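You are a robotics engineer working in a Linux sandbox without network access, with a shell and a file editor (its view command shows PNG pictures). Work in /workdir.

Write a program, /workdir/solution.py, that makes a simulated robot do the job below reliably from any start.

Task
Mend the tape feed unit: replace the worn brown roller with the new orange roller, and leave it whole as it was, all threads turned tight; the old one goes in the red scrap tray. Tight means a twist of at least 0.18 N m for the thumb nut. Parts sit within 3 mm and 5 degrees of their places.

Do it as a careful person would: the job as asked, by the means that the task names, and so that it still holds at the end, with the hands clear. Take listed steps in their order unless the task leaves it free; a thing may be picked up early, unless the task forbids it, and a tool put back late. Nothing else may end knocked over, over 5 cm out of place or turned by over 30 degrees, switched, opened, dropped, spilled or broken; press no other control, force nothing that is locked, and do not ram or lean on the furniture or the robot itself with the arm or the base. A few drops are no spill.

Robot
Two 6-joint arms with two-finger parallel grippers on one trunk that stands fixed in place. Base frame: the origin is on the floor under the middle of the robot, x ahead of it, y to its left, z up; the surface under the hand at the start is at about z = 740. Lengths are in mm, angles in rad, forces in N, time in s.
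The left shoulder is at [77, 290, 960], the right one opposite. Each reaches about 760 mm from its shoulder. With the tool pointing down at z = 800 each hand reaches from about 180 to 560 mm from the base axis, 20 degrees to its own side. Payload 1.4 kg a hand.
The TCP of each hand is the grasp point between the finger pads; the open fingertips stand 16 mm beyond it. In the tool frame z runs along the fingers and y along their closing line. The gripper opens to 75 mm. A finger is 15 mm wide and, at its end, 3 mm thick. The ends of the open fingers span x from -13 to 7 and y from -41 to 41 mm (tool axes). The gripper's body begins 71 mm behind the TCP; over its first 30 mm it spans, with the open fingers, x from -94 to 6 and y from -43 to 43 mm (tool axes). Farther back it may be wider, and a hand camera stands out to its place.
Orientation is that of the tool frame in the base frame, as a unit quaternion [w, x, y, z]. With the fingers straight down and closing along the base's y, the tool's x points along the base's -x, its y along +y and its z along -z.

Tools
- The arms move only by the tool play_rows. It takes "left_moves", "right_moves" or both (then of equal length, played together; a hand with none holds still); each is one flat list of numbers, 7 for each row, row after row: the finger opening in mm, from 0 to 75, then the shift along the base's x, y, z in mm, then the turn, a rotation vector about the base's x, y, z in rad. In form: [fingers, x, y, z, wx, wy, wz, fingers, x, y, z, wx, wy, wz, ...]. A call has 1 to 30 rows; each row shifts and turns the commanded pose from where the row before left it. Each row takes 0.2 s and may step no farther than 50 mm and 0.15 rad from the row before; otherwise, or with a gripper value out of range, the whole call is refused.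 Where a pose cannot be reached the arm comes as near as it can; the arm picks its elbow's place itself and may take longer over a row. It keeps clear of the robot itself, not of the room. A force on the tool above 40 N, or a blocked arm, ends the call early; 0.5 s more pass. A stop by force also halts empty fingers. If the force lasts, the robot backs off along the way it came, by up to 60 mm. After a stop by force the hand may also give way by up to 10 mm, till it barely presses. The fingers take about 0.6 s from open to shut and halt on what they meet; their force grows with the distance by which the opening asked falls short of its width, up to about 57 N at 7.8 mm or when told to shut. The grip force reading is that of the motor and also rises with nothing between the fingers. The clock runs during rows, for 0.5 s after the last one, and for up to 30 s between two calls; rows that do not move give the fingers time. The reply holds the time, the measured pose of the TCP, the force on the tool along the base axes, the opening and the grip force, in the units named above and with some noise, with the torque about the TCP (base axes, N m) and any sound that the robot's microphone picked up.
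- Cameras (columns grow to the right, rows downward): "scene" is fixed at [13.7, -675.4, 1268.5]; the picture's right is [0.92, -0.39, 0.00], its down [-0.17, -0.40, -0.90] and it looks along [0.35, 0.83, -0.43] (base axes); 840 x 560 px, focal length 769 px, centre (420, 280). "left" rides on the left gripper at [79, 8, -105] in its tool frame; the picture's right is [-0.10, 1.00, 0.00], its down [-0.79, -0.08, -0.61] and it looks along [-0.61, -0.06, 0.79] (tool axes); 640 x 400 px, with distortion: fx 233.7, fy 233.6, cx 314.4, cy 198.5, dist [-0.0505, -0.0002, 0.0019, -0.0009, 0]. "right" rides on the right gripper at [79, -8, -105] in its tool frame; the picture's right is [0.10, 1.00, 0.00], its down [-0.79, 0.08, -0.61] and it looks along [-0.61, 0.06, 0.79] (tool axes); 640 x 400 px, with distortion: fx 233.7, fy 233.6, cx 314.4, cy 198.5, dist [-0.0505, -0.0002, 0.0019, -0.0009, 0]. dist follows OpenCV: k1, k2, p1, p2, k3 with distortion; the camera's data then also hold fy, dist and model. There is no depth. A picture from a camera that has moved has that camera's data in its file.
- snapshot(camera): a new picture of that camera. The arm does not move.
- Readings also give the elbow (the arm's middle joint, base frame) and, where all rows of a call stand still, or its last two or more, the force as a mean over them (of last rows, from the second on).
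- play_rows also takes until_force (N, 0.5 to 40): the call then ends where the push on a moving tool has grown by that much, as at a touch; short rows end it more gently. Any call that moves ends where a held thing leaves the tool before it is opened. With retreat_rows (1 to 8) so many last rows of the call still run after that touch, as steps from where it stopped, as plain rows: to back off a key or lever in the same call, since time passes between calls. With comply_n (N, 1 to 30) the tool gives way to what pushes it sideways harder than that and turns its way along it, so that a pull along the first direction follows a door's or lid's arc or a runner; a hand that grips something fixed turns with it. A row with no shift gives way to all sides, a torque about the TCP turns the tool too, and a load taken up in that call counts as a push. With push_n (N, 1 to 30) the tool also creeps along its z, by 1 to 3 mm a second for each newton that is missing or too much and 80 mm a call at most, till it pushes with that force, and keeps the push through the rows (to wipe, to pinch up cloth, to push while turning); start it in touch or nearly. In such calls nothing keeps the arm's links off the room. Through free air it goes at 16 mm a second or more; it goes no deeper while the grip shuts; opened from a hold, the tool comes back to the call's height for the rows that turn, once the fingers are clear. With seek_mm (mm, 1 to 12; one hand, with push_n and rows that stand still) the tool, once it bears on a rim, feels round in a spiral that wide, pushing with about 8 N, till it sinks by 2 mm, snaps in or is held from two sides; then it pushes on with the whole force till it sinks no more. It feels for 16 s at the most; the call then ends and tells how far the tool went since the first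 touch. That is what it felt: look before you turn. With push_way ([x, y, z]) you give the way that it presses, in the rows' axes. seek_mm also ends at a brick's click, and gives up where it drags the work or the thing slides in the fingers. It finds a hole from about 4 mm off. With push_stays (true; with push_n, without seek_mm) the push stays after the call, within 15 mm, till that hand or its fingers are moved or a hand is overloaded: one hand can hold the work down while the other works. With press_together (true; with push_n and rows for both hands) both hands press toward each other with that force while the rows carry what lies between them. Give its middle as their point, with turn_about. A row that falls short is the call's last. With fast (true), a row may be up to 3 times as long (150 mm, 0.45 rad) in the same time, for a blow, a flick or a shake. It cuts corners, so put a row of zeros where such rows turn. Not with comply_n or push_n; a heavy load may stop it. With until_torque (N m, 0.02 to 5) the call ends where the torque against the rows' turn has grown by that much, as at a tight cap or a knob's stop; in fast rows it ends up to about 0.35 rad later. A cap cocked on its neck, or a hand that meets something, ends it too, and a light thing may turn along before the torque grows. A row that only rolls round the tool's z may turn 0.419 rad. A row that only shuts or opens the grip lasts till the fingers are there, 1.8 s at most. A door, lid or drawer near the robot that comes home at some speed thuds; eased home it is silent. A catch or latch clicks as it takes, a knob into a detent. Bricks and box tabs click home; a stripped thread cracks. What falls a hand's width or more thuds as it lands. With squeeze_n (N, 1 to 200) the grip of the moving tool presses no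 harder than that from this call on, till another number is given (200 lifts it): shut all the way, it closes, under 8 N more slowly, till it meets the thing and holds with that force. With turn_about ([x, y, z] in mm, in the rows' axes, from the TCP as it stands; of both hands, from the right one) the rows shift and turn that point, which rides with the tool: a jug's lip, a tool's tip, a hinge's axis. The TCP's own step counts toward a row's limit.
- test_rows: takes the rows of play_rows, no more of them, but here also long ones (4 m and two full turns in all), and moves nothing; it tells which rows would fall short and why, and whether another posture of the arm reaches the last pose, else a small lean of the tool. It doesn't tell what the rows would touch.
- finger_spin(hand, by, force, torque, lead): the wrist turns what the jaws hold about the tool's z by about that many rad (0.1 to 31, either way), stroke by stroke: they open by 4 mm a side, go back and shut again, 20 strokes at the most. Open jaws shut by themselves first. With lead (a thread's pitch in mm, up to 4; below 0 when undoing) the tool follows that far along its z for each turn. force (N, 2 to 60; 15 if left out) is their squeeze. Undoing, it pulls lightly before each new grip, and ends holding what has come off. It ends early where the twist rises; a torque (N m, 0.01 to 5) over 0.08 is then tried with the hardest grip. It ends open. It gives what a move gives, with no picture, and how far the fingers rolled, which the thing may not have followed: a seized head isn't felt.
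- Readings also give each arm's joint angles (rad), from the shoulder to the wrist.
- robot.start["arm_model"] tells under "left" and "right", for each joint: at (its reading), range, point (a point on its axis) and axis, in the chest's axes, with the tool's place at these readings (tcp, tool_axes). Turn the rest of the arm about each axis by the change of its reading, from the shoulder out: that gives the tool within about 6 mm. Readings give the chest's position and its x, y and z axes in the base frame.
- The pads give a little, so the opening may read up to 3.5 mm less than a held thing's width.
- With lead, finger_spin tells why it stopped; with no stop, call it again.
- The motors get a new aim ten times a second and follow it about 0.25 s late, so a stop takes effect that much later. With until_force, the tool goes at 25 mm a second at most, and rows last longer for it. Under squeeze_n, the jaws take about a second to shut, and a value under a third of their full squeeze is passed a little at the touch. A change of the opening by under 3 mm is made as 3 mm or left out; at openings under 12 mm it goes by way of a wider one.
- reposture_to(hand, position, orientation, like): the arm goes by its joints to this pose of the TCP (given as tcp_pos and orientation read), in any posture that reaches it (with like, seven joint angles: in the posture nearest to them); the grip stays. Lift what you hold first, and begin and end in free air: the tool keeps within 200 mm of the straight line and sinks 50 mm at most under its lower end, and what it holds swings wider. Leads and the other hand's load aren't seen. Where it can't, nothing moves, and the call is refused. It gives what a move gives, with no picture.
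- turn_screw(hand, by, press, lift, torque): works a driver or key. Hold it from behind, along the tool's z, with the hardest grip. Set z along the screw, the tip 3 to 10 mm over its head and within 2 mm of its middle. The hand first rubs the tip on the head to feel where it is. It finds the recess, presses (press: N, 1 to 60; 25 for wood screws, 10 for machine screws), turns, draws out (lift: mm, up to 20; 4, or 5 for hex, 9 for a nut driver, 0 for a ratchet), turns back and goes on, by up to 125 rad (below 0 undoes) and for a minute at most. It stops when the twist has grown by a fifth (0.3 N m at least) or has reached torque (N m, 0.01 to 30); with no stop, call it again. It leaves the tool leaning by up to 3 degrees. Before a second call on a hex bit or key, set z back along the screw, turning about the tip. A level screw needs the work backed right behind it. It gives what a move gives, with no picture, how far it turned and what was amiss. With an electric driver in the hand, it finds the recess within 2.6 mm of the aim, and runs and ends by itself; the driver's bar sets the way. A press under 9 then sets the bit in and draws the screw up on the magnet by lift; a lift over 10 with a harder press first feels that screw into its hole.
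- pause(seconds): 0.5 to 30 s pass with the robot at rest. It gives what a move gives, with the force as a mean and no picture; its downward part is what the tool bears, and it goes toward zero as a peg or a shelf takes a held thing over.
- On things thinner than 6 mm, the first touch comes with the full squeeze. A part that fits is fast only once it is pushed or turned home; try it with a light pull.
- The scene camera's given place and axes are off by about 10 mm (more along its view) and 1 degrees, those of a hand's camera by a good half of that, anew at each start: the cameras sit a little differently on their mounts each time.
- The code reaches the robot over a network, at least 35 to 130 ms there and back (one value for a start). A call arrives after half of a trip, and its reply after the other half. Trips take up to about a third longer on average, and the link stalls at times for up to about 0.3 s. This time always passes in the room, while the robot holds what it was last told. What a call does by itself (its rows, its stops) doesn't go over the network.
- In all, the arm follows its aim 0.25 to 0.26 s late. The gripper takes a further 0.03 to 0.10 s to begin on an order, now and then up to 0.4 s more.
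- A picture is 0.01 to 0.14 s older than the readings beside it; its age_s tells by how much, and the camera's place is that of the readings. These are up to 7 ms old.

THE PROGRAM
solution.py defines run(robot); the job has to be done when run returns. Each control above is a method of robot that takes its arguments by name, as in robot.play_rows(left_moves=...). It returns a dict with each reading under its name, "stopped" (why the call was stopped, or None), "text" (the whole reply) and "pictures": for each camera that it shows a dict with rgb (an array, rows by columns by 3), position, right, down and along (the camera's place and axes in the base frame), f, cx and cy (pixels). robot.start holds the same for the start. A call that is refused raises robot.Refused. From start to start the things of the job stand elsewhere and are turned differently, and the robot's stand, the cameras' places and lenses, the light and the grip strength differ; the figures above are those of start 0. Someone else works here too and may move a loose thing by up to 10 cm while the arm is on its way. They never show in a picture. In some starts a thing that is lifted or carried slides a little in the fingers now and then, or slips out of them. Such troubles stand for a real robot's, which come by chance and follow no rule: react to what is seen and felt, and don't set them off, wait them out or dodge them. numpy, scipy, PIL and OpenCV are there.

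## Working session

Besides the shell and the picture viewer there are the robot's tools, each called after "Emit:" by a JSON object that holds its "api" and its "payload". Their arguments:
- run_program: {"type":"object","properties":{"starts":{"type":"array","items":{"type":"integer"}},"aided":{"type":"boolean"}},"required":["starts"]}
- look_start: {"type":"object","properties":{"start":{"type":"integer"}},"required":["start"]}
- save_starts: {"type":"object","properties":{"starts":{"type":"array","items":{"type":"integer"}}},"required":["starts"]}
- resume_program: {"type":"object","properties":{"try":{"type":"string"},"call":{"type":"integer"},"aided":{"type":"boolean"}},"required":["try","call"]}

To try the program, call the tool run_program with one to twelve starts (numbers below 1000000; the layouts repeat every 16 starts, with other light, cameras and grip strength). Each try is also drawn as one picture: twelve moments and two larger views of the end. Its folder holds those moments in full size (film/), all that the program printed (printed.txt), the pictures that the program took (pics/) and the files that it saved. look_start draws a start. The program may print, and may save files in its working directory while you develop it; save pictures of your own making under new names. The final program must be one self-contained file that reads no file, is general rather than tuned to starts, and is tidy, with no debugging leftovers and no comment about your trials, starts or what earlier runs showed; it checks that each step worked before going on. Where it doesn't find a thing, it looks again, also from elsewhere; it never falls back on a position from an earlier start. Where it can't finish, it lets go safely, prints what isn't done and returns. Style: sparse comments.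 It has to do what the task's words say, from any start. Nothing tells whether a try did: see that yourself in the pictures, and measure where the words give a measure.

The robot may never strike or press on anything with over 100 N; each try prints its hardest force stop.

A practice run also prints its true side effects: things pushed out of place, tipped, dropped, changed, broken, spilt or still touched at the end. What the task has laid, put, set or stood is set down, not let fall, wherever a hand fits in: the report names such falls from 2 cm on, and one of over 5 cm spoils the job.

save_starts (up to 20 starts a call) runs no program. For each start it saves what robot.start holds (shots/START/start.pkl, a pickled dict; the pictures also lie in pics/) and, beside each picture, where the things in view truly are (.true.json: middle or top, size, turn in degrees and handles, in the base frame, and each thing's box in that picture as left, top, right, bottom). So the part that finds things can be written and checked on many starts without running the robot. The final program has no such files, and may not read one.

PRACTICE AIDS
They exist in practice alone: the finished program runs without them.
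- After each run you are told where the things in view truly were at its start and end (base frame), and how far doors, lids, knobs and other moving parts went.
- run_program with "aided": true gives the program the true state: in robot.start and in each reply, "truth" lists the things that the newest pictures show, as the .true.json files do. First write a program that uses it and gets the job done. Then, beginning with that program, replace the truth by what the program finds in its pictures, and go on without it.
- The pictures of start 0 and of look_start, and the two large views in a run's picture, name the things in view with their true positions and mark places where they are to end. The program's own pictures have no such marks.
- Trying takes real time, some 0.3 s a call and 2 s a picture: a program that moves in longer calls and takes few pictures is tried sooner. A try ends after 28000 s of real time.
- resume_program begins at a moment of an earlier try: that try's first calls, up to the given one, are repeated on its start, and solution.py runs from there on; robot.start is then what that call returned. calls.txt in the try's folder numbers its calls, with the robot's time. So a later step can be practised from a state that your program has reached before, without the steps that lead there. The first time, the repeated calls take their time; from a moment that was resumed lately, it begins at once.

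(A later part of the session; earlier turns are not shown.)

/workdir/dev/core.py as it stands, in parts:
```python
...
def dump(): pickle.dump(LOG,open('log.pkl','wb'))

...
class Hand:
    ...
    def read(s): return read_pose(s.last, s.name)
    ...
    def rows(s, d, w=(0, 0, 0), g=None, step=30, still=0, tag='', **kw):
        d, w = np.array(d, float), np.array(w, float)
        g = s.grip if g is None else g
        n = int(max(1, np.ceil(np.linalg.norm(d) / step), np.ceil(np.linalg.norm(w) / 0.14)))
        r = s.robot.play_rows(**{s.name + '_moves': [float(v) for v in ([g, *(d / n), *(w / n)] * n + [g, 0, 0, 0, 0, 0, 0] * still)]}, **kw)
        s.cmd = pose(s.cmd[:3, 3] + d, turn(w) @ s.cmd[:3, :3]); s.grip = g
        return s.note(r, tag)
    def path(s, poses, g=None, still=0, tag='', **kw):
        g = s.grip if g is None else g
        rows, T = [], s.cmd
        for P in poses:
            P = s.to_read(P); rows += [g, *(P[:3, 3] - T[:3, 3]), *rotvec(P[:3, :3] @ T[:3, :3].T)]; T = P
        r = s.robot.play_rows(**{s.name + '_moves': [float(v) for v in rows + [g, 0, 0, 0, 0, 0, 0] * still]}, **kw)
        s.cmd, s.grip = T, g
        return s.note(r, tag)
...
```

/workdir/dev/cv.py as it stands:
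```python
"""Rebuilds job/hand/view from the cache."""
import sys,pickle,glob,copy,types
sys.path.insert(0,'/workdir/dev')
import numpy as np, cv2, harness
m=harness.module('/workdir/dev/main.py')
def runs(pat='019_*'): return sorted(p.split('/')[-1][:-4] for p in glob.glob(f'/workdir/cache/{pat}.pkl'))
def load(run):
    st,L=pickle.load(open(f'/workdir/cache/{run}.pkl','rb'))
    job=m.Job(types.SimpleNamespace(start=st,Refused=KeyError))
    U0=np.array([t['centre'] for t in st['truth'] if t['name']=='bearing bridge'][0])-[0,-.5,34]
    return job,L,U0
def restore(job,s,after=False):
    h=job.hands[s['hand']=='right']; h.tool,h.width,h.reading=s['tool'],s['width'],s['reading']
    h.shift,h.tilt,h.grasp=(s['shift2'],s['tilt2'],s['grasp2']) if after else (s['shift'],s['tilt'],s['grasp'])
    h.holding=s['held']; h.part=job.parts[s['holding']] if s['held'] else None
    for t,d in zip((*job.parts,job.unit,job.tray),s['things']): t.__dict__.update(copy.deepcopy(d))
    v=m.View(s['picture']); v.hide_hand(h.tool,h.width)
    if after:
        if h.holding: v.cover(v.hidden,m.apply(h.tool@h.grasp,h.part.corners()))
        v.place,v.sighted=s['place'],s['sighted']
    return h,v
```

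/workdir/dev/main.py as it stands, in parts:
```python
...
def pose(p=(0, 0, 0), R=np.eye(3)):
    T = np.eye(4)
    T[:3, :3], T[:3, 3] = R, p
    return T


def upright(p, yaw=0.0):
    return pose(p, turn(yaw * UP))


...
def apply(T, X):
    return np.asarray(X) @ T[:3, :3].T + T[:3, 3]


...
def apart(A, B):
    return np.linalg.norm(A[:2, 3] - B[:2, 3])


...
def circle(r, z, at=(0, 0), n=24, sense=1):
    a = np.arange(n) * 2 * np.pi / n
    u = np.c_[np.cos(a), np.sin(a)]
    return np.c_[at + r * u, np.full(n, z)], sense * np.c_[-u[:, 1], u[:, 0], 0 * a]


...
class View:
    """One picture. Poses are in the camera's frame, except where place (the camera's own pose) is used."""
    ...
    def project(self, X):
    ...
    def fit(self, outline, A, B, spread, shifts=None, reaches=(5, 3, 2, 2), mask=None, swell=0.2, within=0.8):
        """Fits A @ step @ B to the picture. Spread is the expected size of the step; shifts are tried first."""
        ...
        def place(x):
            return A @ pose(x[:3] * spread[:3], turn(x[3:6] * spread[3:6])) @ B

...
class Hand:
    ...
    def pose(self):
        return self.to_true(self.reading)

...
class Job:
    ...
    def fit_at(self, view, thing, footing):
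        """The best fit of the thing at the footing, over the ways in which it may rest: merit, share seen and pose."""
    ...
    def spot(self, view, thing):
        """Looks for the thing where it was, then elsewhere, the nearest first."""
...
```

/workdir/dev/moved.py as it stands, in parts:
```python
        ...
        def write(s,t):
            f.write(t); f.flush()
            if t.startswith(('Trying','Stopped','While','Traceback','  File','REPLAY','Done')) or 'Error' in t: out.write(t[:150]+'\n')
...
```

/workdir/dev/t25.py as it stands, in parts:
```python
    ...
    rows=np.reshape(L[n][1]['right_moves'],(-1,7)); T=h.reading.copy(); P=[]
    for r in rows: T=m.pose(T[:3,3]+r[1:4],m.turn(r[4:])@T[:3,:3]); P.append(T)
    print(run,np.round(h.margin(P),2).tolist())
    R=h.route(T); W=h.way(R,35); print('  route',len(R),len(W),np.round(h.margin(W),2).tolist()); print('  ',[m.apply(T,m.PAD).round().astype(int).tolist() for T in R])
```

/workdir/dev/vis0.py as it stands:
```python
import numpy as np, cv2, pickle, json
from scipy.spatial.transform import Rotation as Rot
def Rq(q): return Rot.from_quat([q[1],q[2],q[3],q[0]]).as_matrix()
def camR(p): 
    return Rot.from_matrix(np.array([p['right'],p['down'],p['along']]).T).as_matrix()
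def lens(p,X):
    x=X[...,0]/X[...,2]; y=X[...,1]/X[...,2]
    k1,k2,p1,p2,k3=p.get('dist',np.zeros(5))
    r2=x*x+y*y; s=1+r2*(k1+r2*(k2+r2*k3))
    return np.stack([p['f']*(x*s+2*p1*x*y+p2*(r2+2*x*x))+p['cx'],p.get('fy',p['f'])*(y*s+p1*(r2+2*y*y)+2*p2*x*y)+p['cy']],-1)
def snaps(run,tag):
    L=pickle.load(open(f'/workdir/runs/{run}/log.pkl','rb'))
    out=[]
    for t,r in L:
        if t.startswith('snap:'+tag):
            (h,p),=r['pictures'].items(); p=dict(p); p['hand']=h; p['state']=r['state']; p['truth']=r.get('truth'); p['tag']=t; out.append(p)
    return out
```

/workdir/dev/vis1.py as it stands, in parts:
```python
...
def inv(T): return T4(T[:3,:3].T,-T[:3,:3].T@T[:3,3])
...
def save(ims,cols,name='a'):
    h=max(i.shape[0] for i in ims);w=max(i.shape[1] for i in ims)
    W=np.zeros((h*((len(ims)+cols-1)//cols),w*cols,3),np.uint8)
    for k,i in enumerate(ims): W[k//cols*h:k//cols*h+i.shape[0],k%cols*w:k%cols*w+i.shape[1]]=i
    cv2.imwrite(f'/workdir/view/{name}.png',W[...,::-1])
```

View /workdir/view/b.png

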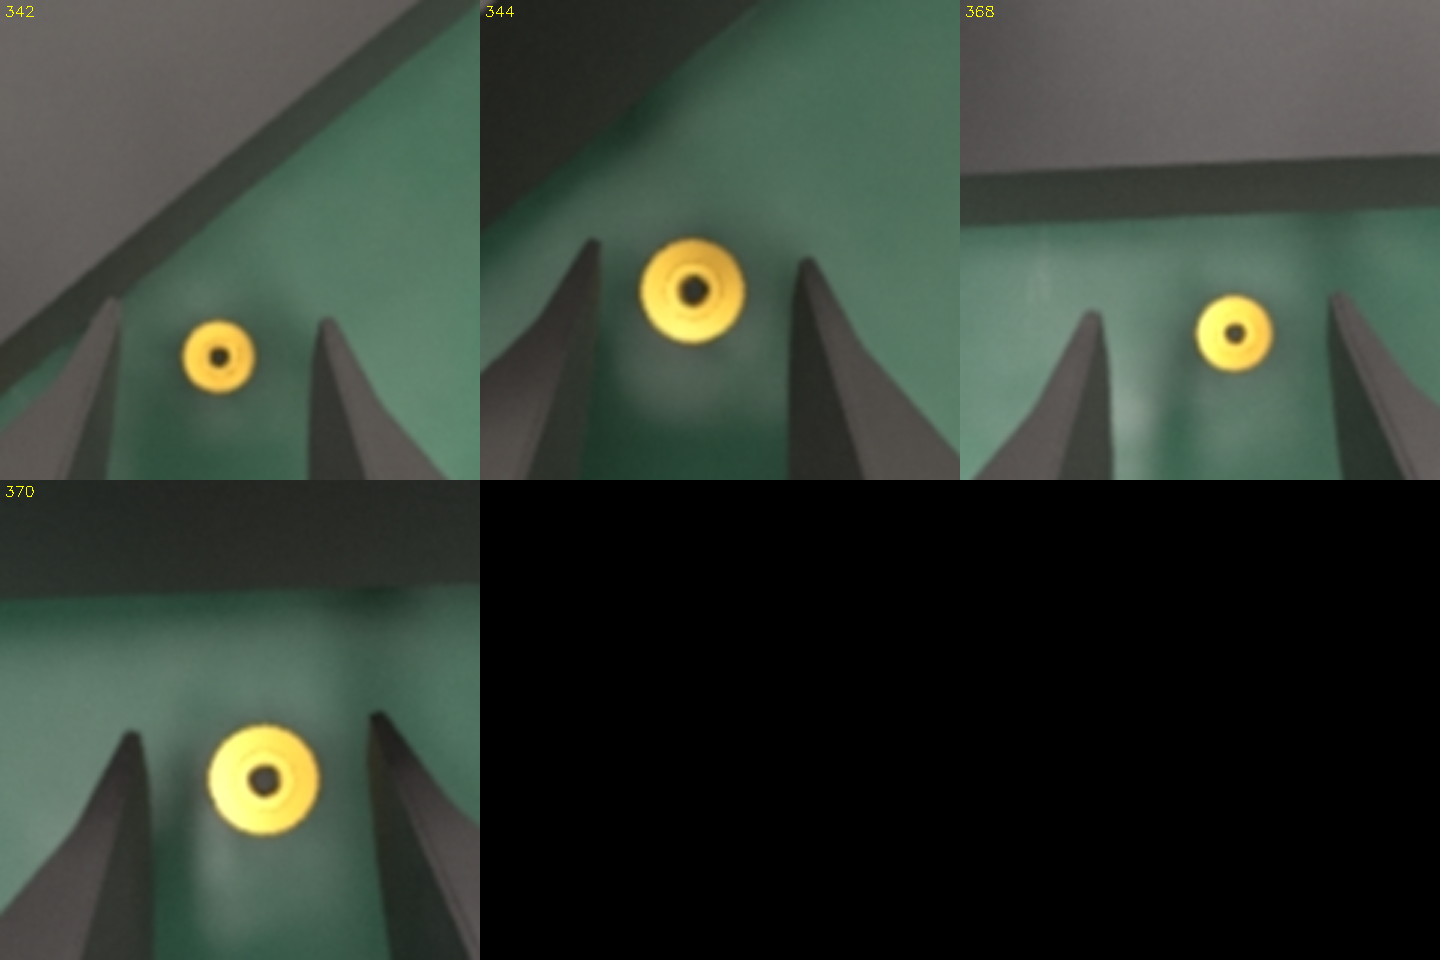

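View /workdir/view/a.png

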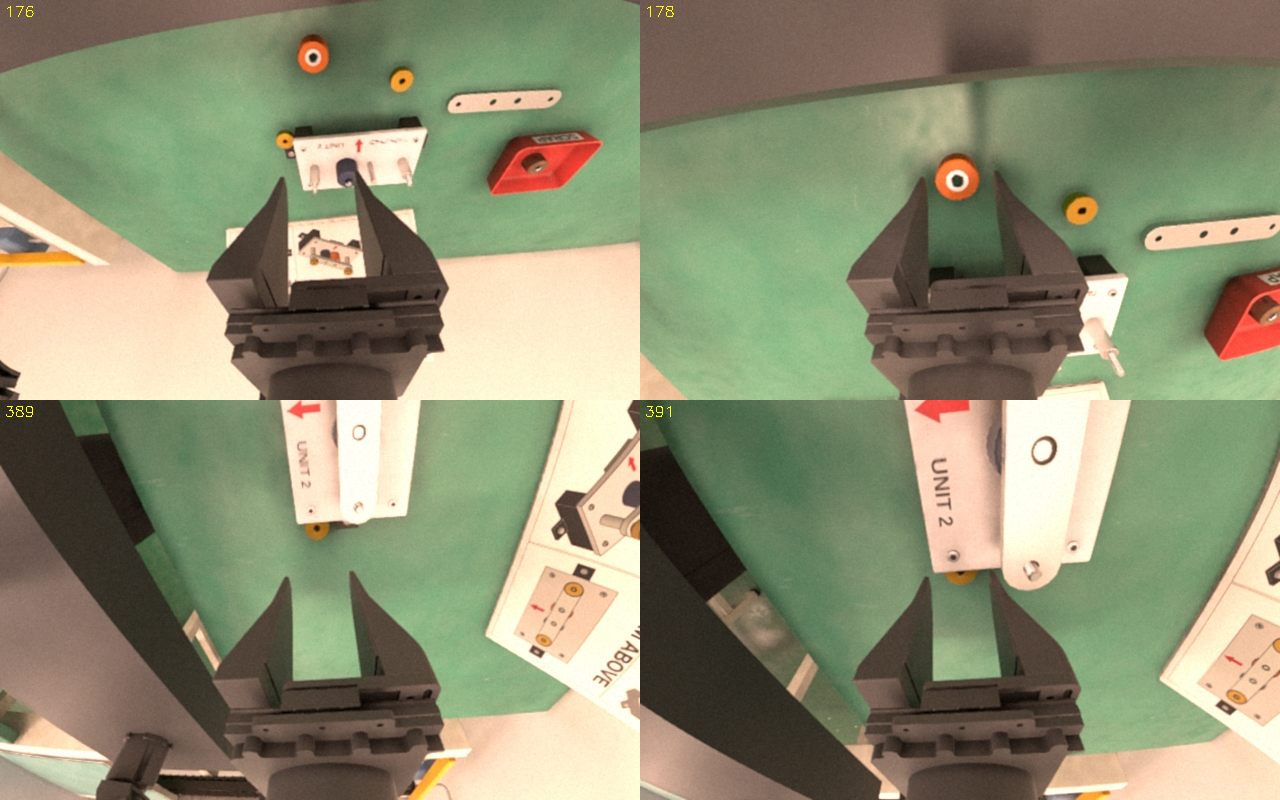

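```bash
cd /workdir/dev; awk '/^#178 /,/^#196 /' ../runs/025_start80/details.txt | cut -c1-200; cat > t41.py <<'E'
import sys,time; sys.path.insert(0,'/workdir/dev')
from cv import *
from vis1 import save
np.set_printoptions(precision=2,suppress=True,linewidth=200)
run,n,k=sys.argv[1],int(sys.argv[2]),int(sys.argv[3])
job,L,U0=load(run)
s=[s for s in L if s['n']==n][0]; h,v=restore(job,s,True); part=job.parts[k]
F=[]; fit=m.View.fit
def f2(s,o,*a,**kw): f=fit(s,o,*a,**kw); F.append((o,f)); return f
m.View.fit=f2
print('pose',(m.inv(job.unit.pose)@part.pose)[:3,3],'cam in part',(m.inv(part.pose)@v.place)[:3,3],'lean',np.degrees(np.arccos(-h.pose()[2,2])))
P=part.pose
print(job.spot(v,part))
ims=[]
for o,T,t in [(part.loose_outline,m.inv(v.place)@P,'prior')]+[(o,f.pose,f'{f.match:.2f} {f.merit:.2f} {f.seen:.2f}') for o,f in [F[0]]+sorted(F,key=lambda e:-e[1].merit)[:4]]:
    c=v.project(m.apply(T,part.middle)).round().astype(int); r=50
    x0,y0=max(c[0]-r,0),max(c[1]-r,0)
    p=cv2.resize(s['picture']['rgb'][y0:y0+2*r,x0:x0+2*r],None,fx=4,fy=4,interpolation=cv2.INTER_CUBIC)
    for l,X,D in o(m.inv(T)[:3,3]):
        for u in v.project(m.apply(T,X)): cv2.circle(p,tuple(np.round((u-[x0,y0]+.5)*4-.5).astype(int)),1,(0,0,255),-1)
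    cv2.putText(p,t,(4,16),0,.5,(255,255,0)); ims.append(p); print(t,(m.inv(job.unit.pose)@v.place@T)[:3,3],np.degrees(np.arccos((v.place@T)[2,2])).round())
save(ims,3)
E
python t41.py 025_start66 178 0
```

```text
#178 291.2 l move<line_up pad [364.1 -14.5 849.6] yaw -90 F [ 1.5 -0.7  1.8] tq 0.0 g 31.1  
Trying FORCED DROP of orange roller at [-0. 16. 57.] #178
#179 292.5 l move<line_up pad [364.  -14.4 848.3] yaw -90 F [ 1.9 -0.8  0.2] tq 0.0 g 38.1  
#180 294.7 l move<line_up pad [363.9 -14.8 848.3] yaw -90 F [-0.7  0.6  0. ] tq 0.0 g 0.5  
Trying again: the orange roller slipped out of the fingers.
#181 295.6 l release<recover pad [363.8 -14.9 848.4] yaw -90 F [-0.3 -0.3 -0.2] tq -0.01 g 45.6  
#182 296.6 l move<recover pad [363.7 -14.7 863.6] yaw -90 F [ 1.2 -0.6 -1.8] tq 0.02 g 45.6  
#183 look find<recover unit 0.99(0.98)/0.55 sighted True shift [-4.   9.3 -1.6] [-0.   0.7  1.3]
     lift None roll 0.00(0.00)/0.00 
     spot orange roller True [28] roll 0.99(0.97)/1.00 roll 0.45(0.38)/1.00 roll 0.44(0.37)/1.00 [ 93.2  38.  -38.5] err [-0.8  0.5  1.5] tilt 0/0
#184 300.4 l move<travel pad [384.9   5.8 920.4] yaw -0 F [ 5.  -5.5  1. ] tq -0.03 g 45.6  
#185 look look_closer<recover unit 1.00(0.98)/0.63 sighted True shift [-5.8  6.6 -0.9] [-0.6  0.4  0.9]
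     spot orange roller True roll 1.00(0.99)/1.00 [ 93.5  37.2 -39.6] err [-0.5 -0.3  0.4] tilt 0/0
#186 303.3 l move<travel pad [458.3   3.8 867.5] yaw -75 F [-7.   4.9 -0.6] tq 0.03 g 45.6  
#187 look find<close_in<pick unit 0.94(0.93)/0.66 sighted True shift [-3.6  7.  -0.4] [-0.3  0.9  1. ]
     spot orange roller True [13] roll 0.96(0.95)/1.00 roll 0.66(0.59)/1.00 roll 0.63(0.57)/1.00 [ 93.3  37.9 -38.6] err [-0.7  0.4  1.4] tilt 0/0
#188 304.7 l move<travel pad [457.    6.1 782.7] yaw -75 F [-0.9  0.5  2.6] tq 0.03 g 45.6  
#189 look close_in<pick<fetch unit 0.72(0.52)/0.61 unit 0.70(0.66)/0.62 sighted True shift [-5.  16.1  1.3] [-3.7  0.6  1.1]
     spot orange roller True [13] roll 1.00(0.91)/1.00 roll 0.57(0.55)/1.00 roll 0.56(0.54)/1.00 [ 92.9  34.8 -37.6] err [-1.1 -2.7  2.4] tilt 0/0
#190 306.2 l move<close_in pad [455.7   3.2 765. ] yaw -75 F [-1.   1.1  4.4] tq -0.06 g 45.6  
#191 307.5 l move<close_in pad [455.3   2.8 754.7] yaw -75 F [-1.2  1.6  2.5] tq -0.05 g 45.6  
#192 309.0 l shut<pick pad [457.3   1.6 752.8] yaw -75 F [ 5.1 -4.3  1.5] tq -0.02 g 30.9  
#193 310.7 l move<pick pad [459.5   1.4 859.5] yaw -75 F [-5.9  5.  -1.6] tq 0.02 g 30.9  
#194 311.5 l move<travel pad [460.9   0.7 864.1] yaw -75 F [-5.4  5.  -1.4] tq -0.03 g 30.9  
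#195 312.9 l move<travel pad [363.7 -13.8 862.2] yaw -90 F [ 5.1 -5.4 -0.3] tq 0.07 g 30.9  
#196 look look_at_unit<offers<put_on roll 1.00(0.96)/0.67 unit 0.67(0.45)/0.61 unit 0.94(0.92)/0.66 sighted True shift [-6.7  6.5 -2. ] [0.3 0.2 1.2] grasp [ 1.1  0.1 -1.4] [ -36.5   -0.7 -157.9] load
pose [-139.93  -47.87  -38.84] cam in part [-55.09  12.64 183.9 ] lean 14.379867392648917
False
prior [-139.93  -47.87  -38.84] nan
0.67 0.25 1.00 [-136.4   -50.05  -42.91] 7.0
0.38 0.37 1.00 [-133.46  -41.93  -26.31] 89.0
0.40 0.36 1.00 [-126.37  -49.1   -30.56] 88.0
0.41 0.36 1.00 [-126.07  -48.85  -31.56] 87.0
0.37 0.35 1.00 [-148.93  -44.07  -26.7 ] 91.0/workdir/dev/t41.py:21: RuntimeWarning: invalid value encountered in arccos
  cv2.putText(p,t,(4,16),0,.5,(255,255,0)); ims.append(p); print(t,(m.inv(job.unit.pose)@v.place@T)[:3,3],np.degrees(np.arccos((v.place@T)[2,2])).round())
```

View /workdir/view/a.png

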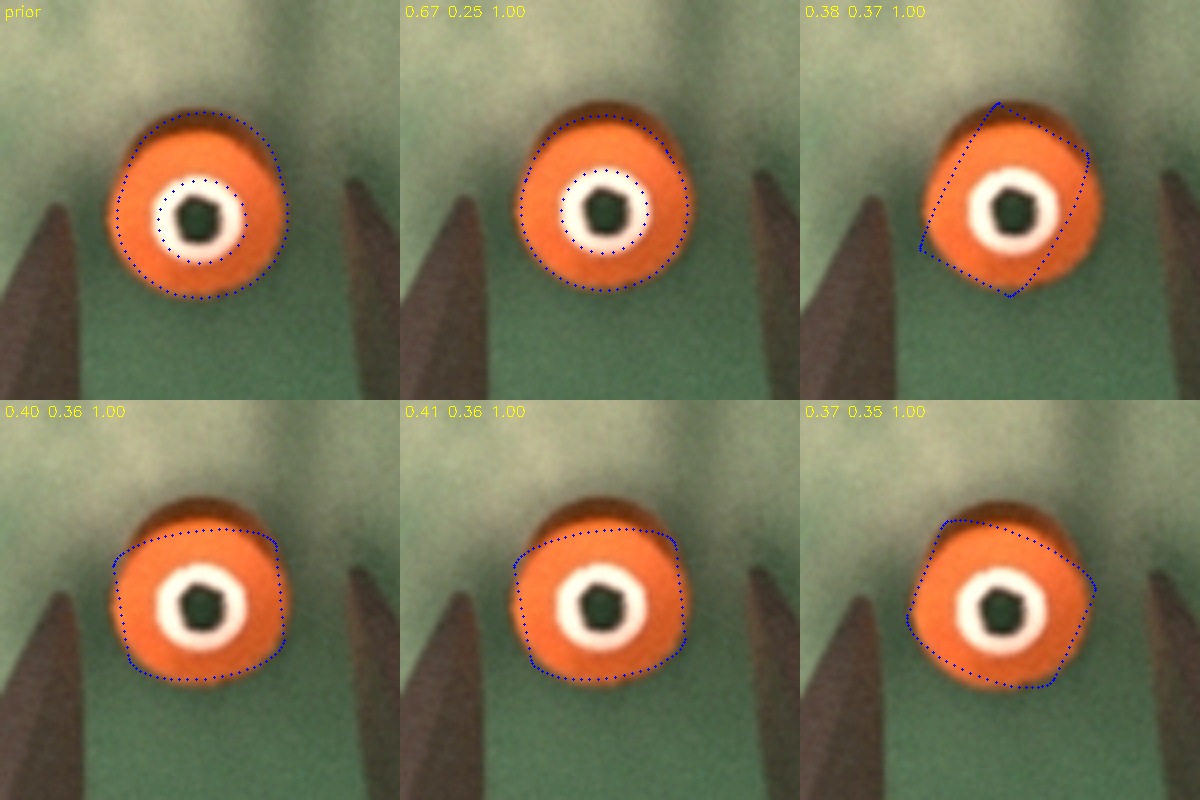

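```bash
cd /workdir/dev; cat > t42.py <<'E'
import sys,time; sys.path.insert(0,'/workdir/dev')
from cv import *
np.set_printoptions(precision=2,suppress=True,linewidth=200)
N={0:'orange roller',1:'worn brown roller'}; rows=[]
LAY={'warm':lambda r,g,b:r-b,'nrb':lambda r,g,b:200*(r-b)/(r+b+40),'nrg':lambda r,g,b:300*(r-g)/(r+g+40),'mix':lambda r,g,b:150*(2*r-g-b)/(r+(g+b)/2+60),'rg':lambda r,g,b:r-g}
for run in runs('02[235]*'):
    job,L,U0=load(run)
    for s in L:
        if not any(k in s['by'] for k in('close_in','recover','closer','park')): continue
        h,v=restore(job,s,True)
        if job.unit.pose is None or not s['truth']: continue
        for k in (0,1):
            part=job.parts[k]; t=[t for t in s['truth'] if t['name']==N[k]]
            if not t or part.mounted or h.holding and h.part is part: continue
            t=t[0]; c=np.array(t['centre'])-U0
            if c[2]>-20 or abs(c[1]-300)<60 and abs(c[0]-50)<50: continue
            W=m.apply(job.unit.pose,c)
            if m.apart(h.pose(),m.pose(W))>60: continue
            r,g,b=np.moveaxis(v.rgb,2,0); res=[]
            for name,f in LAY.items():
                v.layers['warm']=f(r,g,b); part.lost=False
                merit,seen,T=job.fit_at(v,part,m.upright((W[0],W[1],740)))
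                res.append((merit,seen,*(m.apply(T,part.middle)-W),abs(T[2,2])>.5))
            rows.append((run,s['n'],k,v.sighted,t['tilt'],np.linalg.norm(v.place[:3,3]-W),res))
pickle.dump(rows,open('/workdir/cache/t42.out','wb'))
for k in (0,1):
    R=[r for r in rows if r[2]==k]; print(k,len(R))
    for i,name in enumerate(LAY):
        a=np.array([r[6][i] for r in R]); up=np.array([abs(r[4]-90)>45 for r in R]); si=np.array([r[3] for r in R]); ok=a[:,0]>.7
        print(name.ljust(5),'>.7',ok.mean().round(3),'>.8',(a[:,0]>.8).mean().round(3),'mean',a[:,0].mean().round(3),'tilt wrong',(ok&(a[:,5]!=up)).sum(),'sighted err mean',a[ok&si,2:5].mean(0),'sd',a[ok&si,2:5].std(0))
E
time python t42.py; cd ../runs; grep -h 'pull<comes_free' 022*/details.txt 025*/details.txt | sed -E 's/.*\] tq [^ ]+ g [0-9.]+ *//' | cut -c1-95 | sed -E 's/[0-9]+/N/g; s/left|right/X/' | sort | uniq -c
```

```text
0 142
warm  >.7 0.965 >.8 0.965 mean 0.99 tilt wrong 0 sighted err mean [ 0.08 -0.12  1.34] sd [1.   1.58 1.  ]
nrb   >.7 0.859 >.8 0.789 mean 0.876 tilt wrong 0 sighted err mean [0.16 0.1  1.72] sd [1.01 2.01 1.62]
nrg   >.7 0.838 >.8 0.803 mean 0.891 tilt wrong 0 sighted err mean [0.22 0.02 1.35] sd [1.07 2.01 1.58]
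mix   >.7 0.866 >.8 0.831 mean 0.893 tilt wrong 0 sighted err mean [0.22 0.14 1.65] sd [1.1  1.95 1.64]
rg    >.7 0.958 >.8 0.944 mean 0.985 tilt wrong 0 sighted err mean [ 0.14 -0.2   1.16] sd [0.96 1.57 1.02]
1 46
warm  >.7 0.935 >.8 0.891 mean 0.922 tilt wrong 0 sighted err mean [-0.11  0.37  0.14] sd [0.76 0.96 1.35]
nrb   >.7 0.891 >.8 0.826 mean 0.889 tilt wrong 0 sighted err mean [-0.05  0.61  0.76] sd [0.84 0.8  0.97]
nrg   >.7 0.826 >.8 0.804 mean 0.861 tilt wrong 0 sighted err mean [0.07 0.5  0.53] sd [0.95 0.95 1.35]
mix   >.7 0.848 >.8 0.826 mean 0.875 tilt wrong 0 sighted err mean [0.11 0.5  0.27] sd [0.89 1.01 1.4 ]
rg    >.7 0.913 >.8 0.717 mean 0.837 tilt wrong 0 sighted err mean [0.03 0.49 0.23] sd [0.62 0.84 0.92]
    278 
     10 stopped in row N (X hand): the force on the tool changed by as much as was asked; the comma
      4 stopped in row N (X hand): the force on the tool changed by as much as was asked; the comman
      3 stopped in row N (X hand): the force on the tool passed its limit at N N (the readings are
      1 stopped in row N (X hand): the held thing left the tool; the commanded pose is now the meas
real	1m21.969s
user	1m20.895s
sys	0m1.075s
```

```bash
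cd /workdir/dev; python - <<'E'
s=open('t42.py').read()
import re
s=re.sub(r"LAY=\{.*\}\n","""LAY={'warm':lambda r,g,b:r-b,'as40':lambda r,g,b:60*np.arcsinh((r-b)/40),'as80':lambda r,g,b:90*np.arcsinh((r-b)/80),'rg40':lambda r,g,b:60*np.arcsinh((r-g)/40),'mx40':lambda r,g,b:60*np.arcsinh((r-g/2-b/2)/40),'mx':lambda r,g,b:r-g/2-b/2}
""",s)
s+="""
for r in rows:
    if min(x[0] for x in r[6])<.8: print(r[:5],round(r[5]),np.array([x[0] for x in r[6]]),round(r[6][0][1],2))
"""
open('t42.py','w').write(s)
E
python t42.py
```

```text
0 142
warm  >.7 0.965 >.8 0.965 mean 0.99 tilt wrong 0 sighted err mean [ 0.08 -0.12  1.34] sd [1.   1.58 1.  ]
as40  >.7 0.979 >.8 0.958 mean 0.968 tilt wrong 0 sighted err mean [ 0.14 -0.15  1.02] sd [0.94 1.59 1.04]
as80  >.7 0.979 >.8 0.972 mean 0.987 tilt wrong 0 sighted err mean [ 0.13 -0.2   1.13] sd [1.   1.55 1.02]
rg40  >.7 0.979 >.8 0.979 mean 0.986 tilt wrong 0 sighted err mean [ 0.13 -0.28  0.89] sd [0.86 1.67 1.18]
mx40  >.7 0.972 >.8 0.965 mean 0.971 tilt wrong 0 sighted err mean [ 0.16 -0.18  1.02] sd [0.87 1.56 1.01]
mx    >.7 0.979 >.8 0.972 mean 0.997 tilt wrong 0 sighted err mean [ 0.08 -0.17  1.3 ] sd [1.02 1.57 1.02]
1 46
warm  >.7 0.935 >.8 0.891 mean 0.922 tilt wrong 0 sighted err mean [-0.11  0.37  0.14] sd [0.76 0.96 1.35]
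as40  >.7 0.935 >.8 0.87 mean 0.92 tilt wrong 0 sighted err mean [-0.01  0.42  0.08] sd [0.61 1.03 1.35]
as80  >.7 0.913 >.8 0.87 mean 0.918 tilt wrong 0 sighted err mean [ 0.    0.4  -0.01] sd [0.76 0.98 1.43]
rg40  >.7 0.913 >.8 0.913 mean 0.919 tilt wrong 0 sighted err mean [ 0.13  0.43 -0.13] sd [0.86 0.86 1.38]
mx40  >.7 0.891 >.8 0.891 mean 0.924 tilt wrong 0 sighted err mean [ 0.1   0.43 -0.07] sd [0.69 0.86 0.98]
mx    >.7 0.913 >.8 0.87 mean 0.897 tilt wrong 0 sighted err mean [-0.1   0.5   0.43] sd [0.76 0.74 0.89]
('022_start59', 135, 0, True, 0) 174 [0.61 0.74 0.95 0.93 0.67 0.93] 1.0
('023_start65', 134, 1, True, 0) 216 [0.93 0.78 0.91 0.92 0.7  0.88] 1.0
('023_start65', 152, 1, False, 0) 220 [1.   0.93 0.76 1.01 1.03 0.99] 1.0
('023_start66', 135, 1, False, 0) 171 [0.78 0.72 0.62 0.64 0.7  0.71] 1.0
('025_start66', 134, 1, False, 90) 239 [0.85 0.94 0.92 0.94 0.94 0.  ] 1.0
('025_start66', 174, 0, True, 0) 262 [0.5  0.42 0.8  0.7  0.5  0.88] 1.0
('025_start66', 178, 0, False, 0) 183 [0.38 0.95 0.38 0.97 0.96 0.38] 1.0
('025_start66', 181, 0, True, 0) 263 [0.81 0.75 0.72 0.66 0.75 0.77] 1.0
('025_start66', 183, 0, False, 0) 180 [0.59 0.41 0.47 0.98 0.4  0.55] 1.0
('025_start66', 270, 0, True, 180) 247 [1.03 0.58 1.04 1.03 0.39 0.99] 1.0
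('025_start67', 122, 1, False, 0) 213 [0.78 0.79 0.79 0.81 0.81 0.79] 1.0
('025_start67', 126, 1, False, 0) 274 [0.   0.   0.   0.25 0.15 0.  ] 1.0
('025_start67', 140, 1, False, 0) 325 [0. 0. 0. 0. 0. 0.] 0.0
('025_start67', 145, 0, True, 0) 255 [0.96 0.97 1.   0.41 0.83 1.  ] 1.0
('025_start67', 189, 1, False, 0) 326 [0. 0. 0. 0. 0. 0.] 0.0
('025_start82', 146, 0, True, 0) 250 [0.92 0.7  0.93 1.   0.92 0.91] 1.0
('025_start82', 148, 0, False, 0) 167 [0.34 0.96 0.36 0.97 0.96 0.34] 1.0
```

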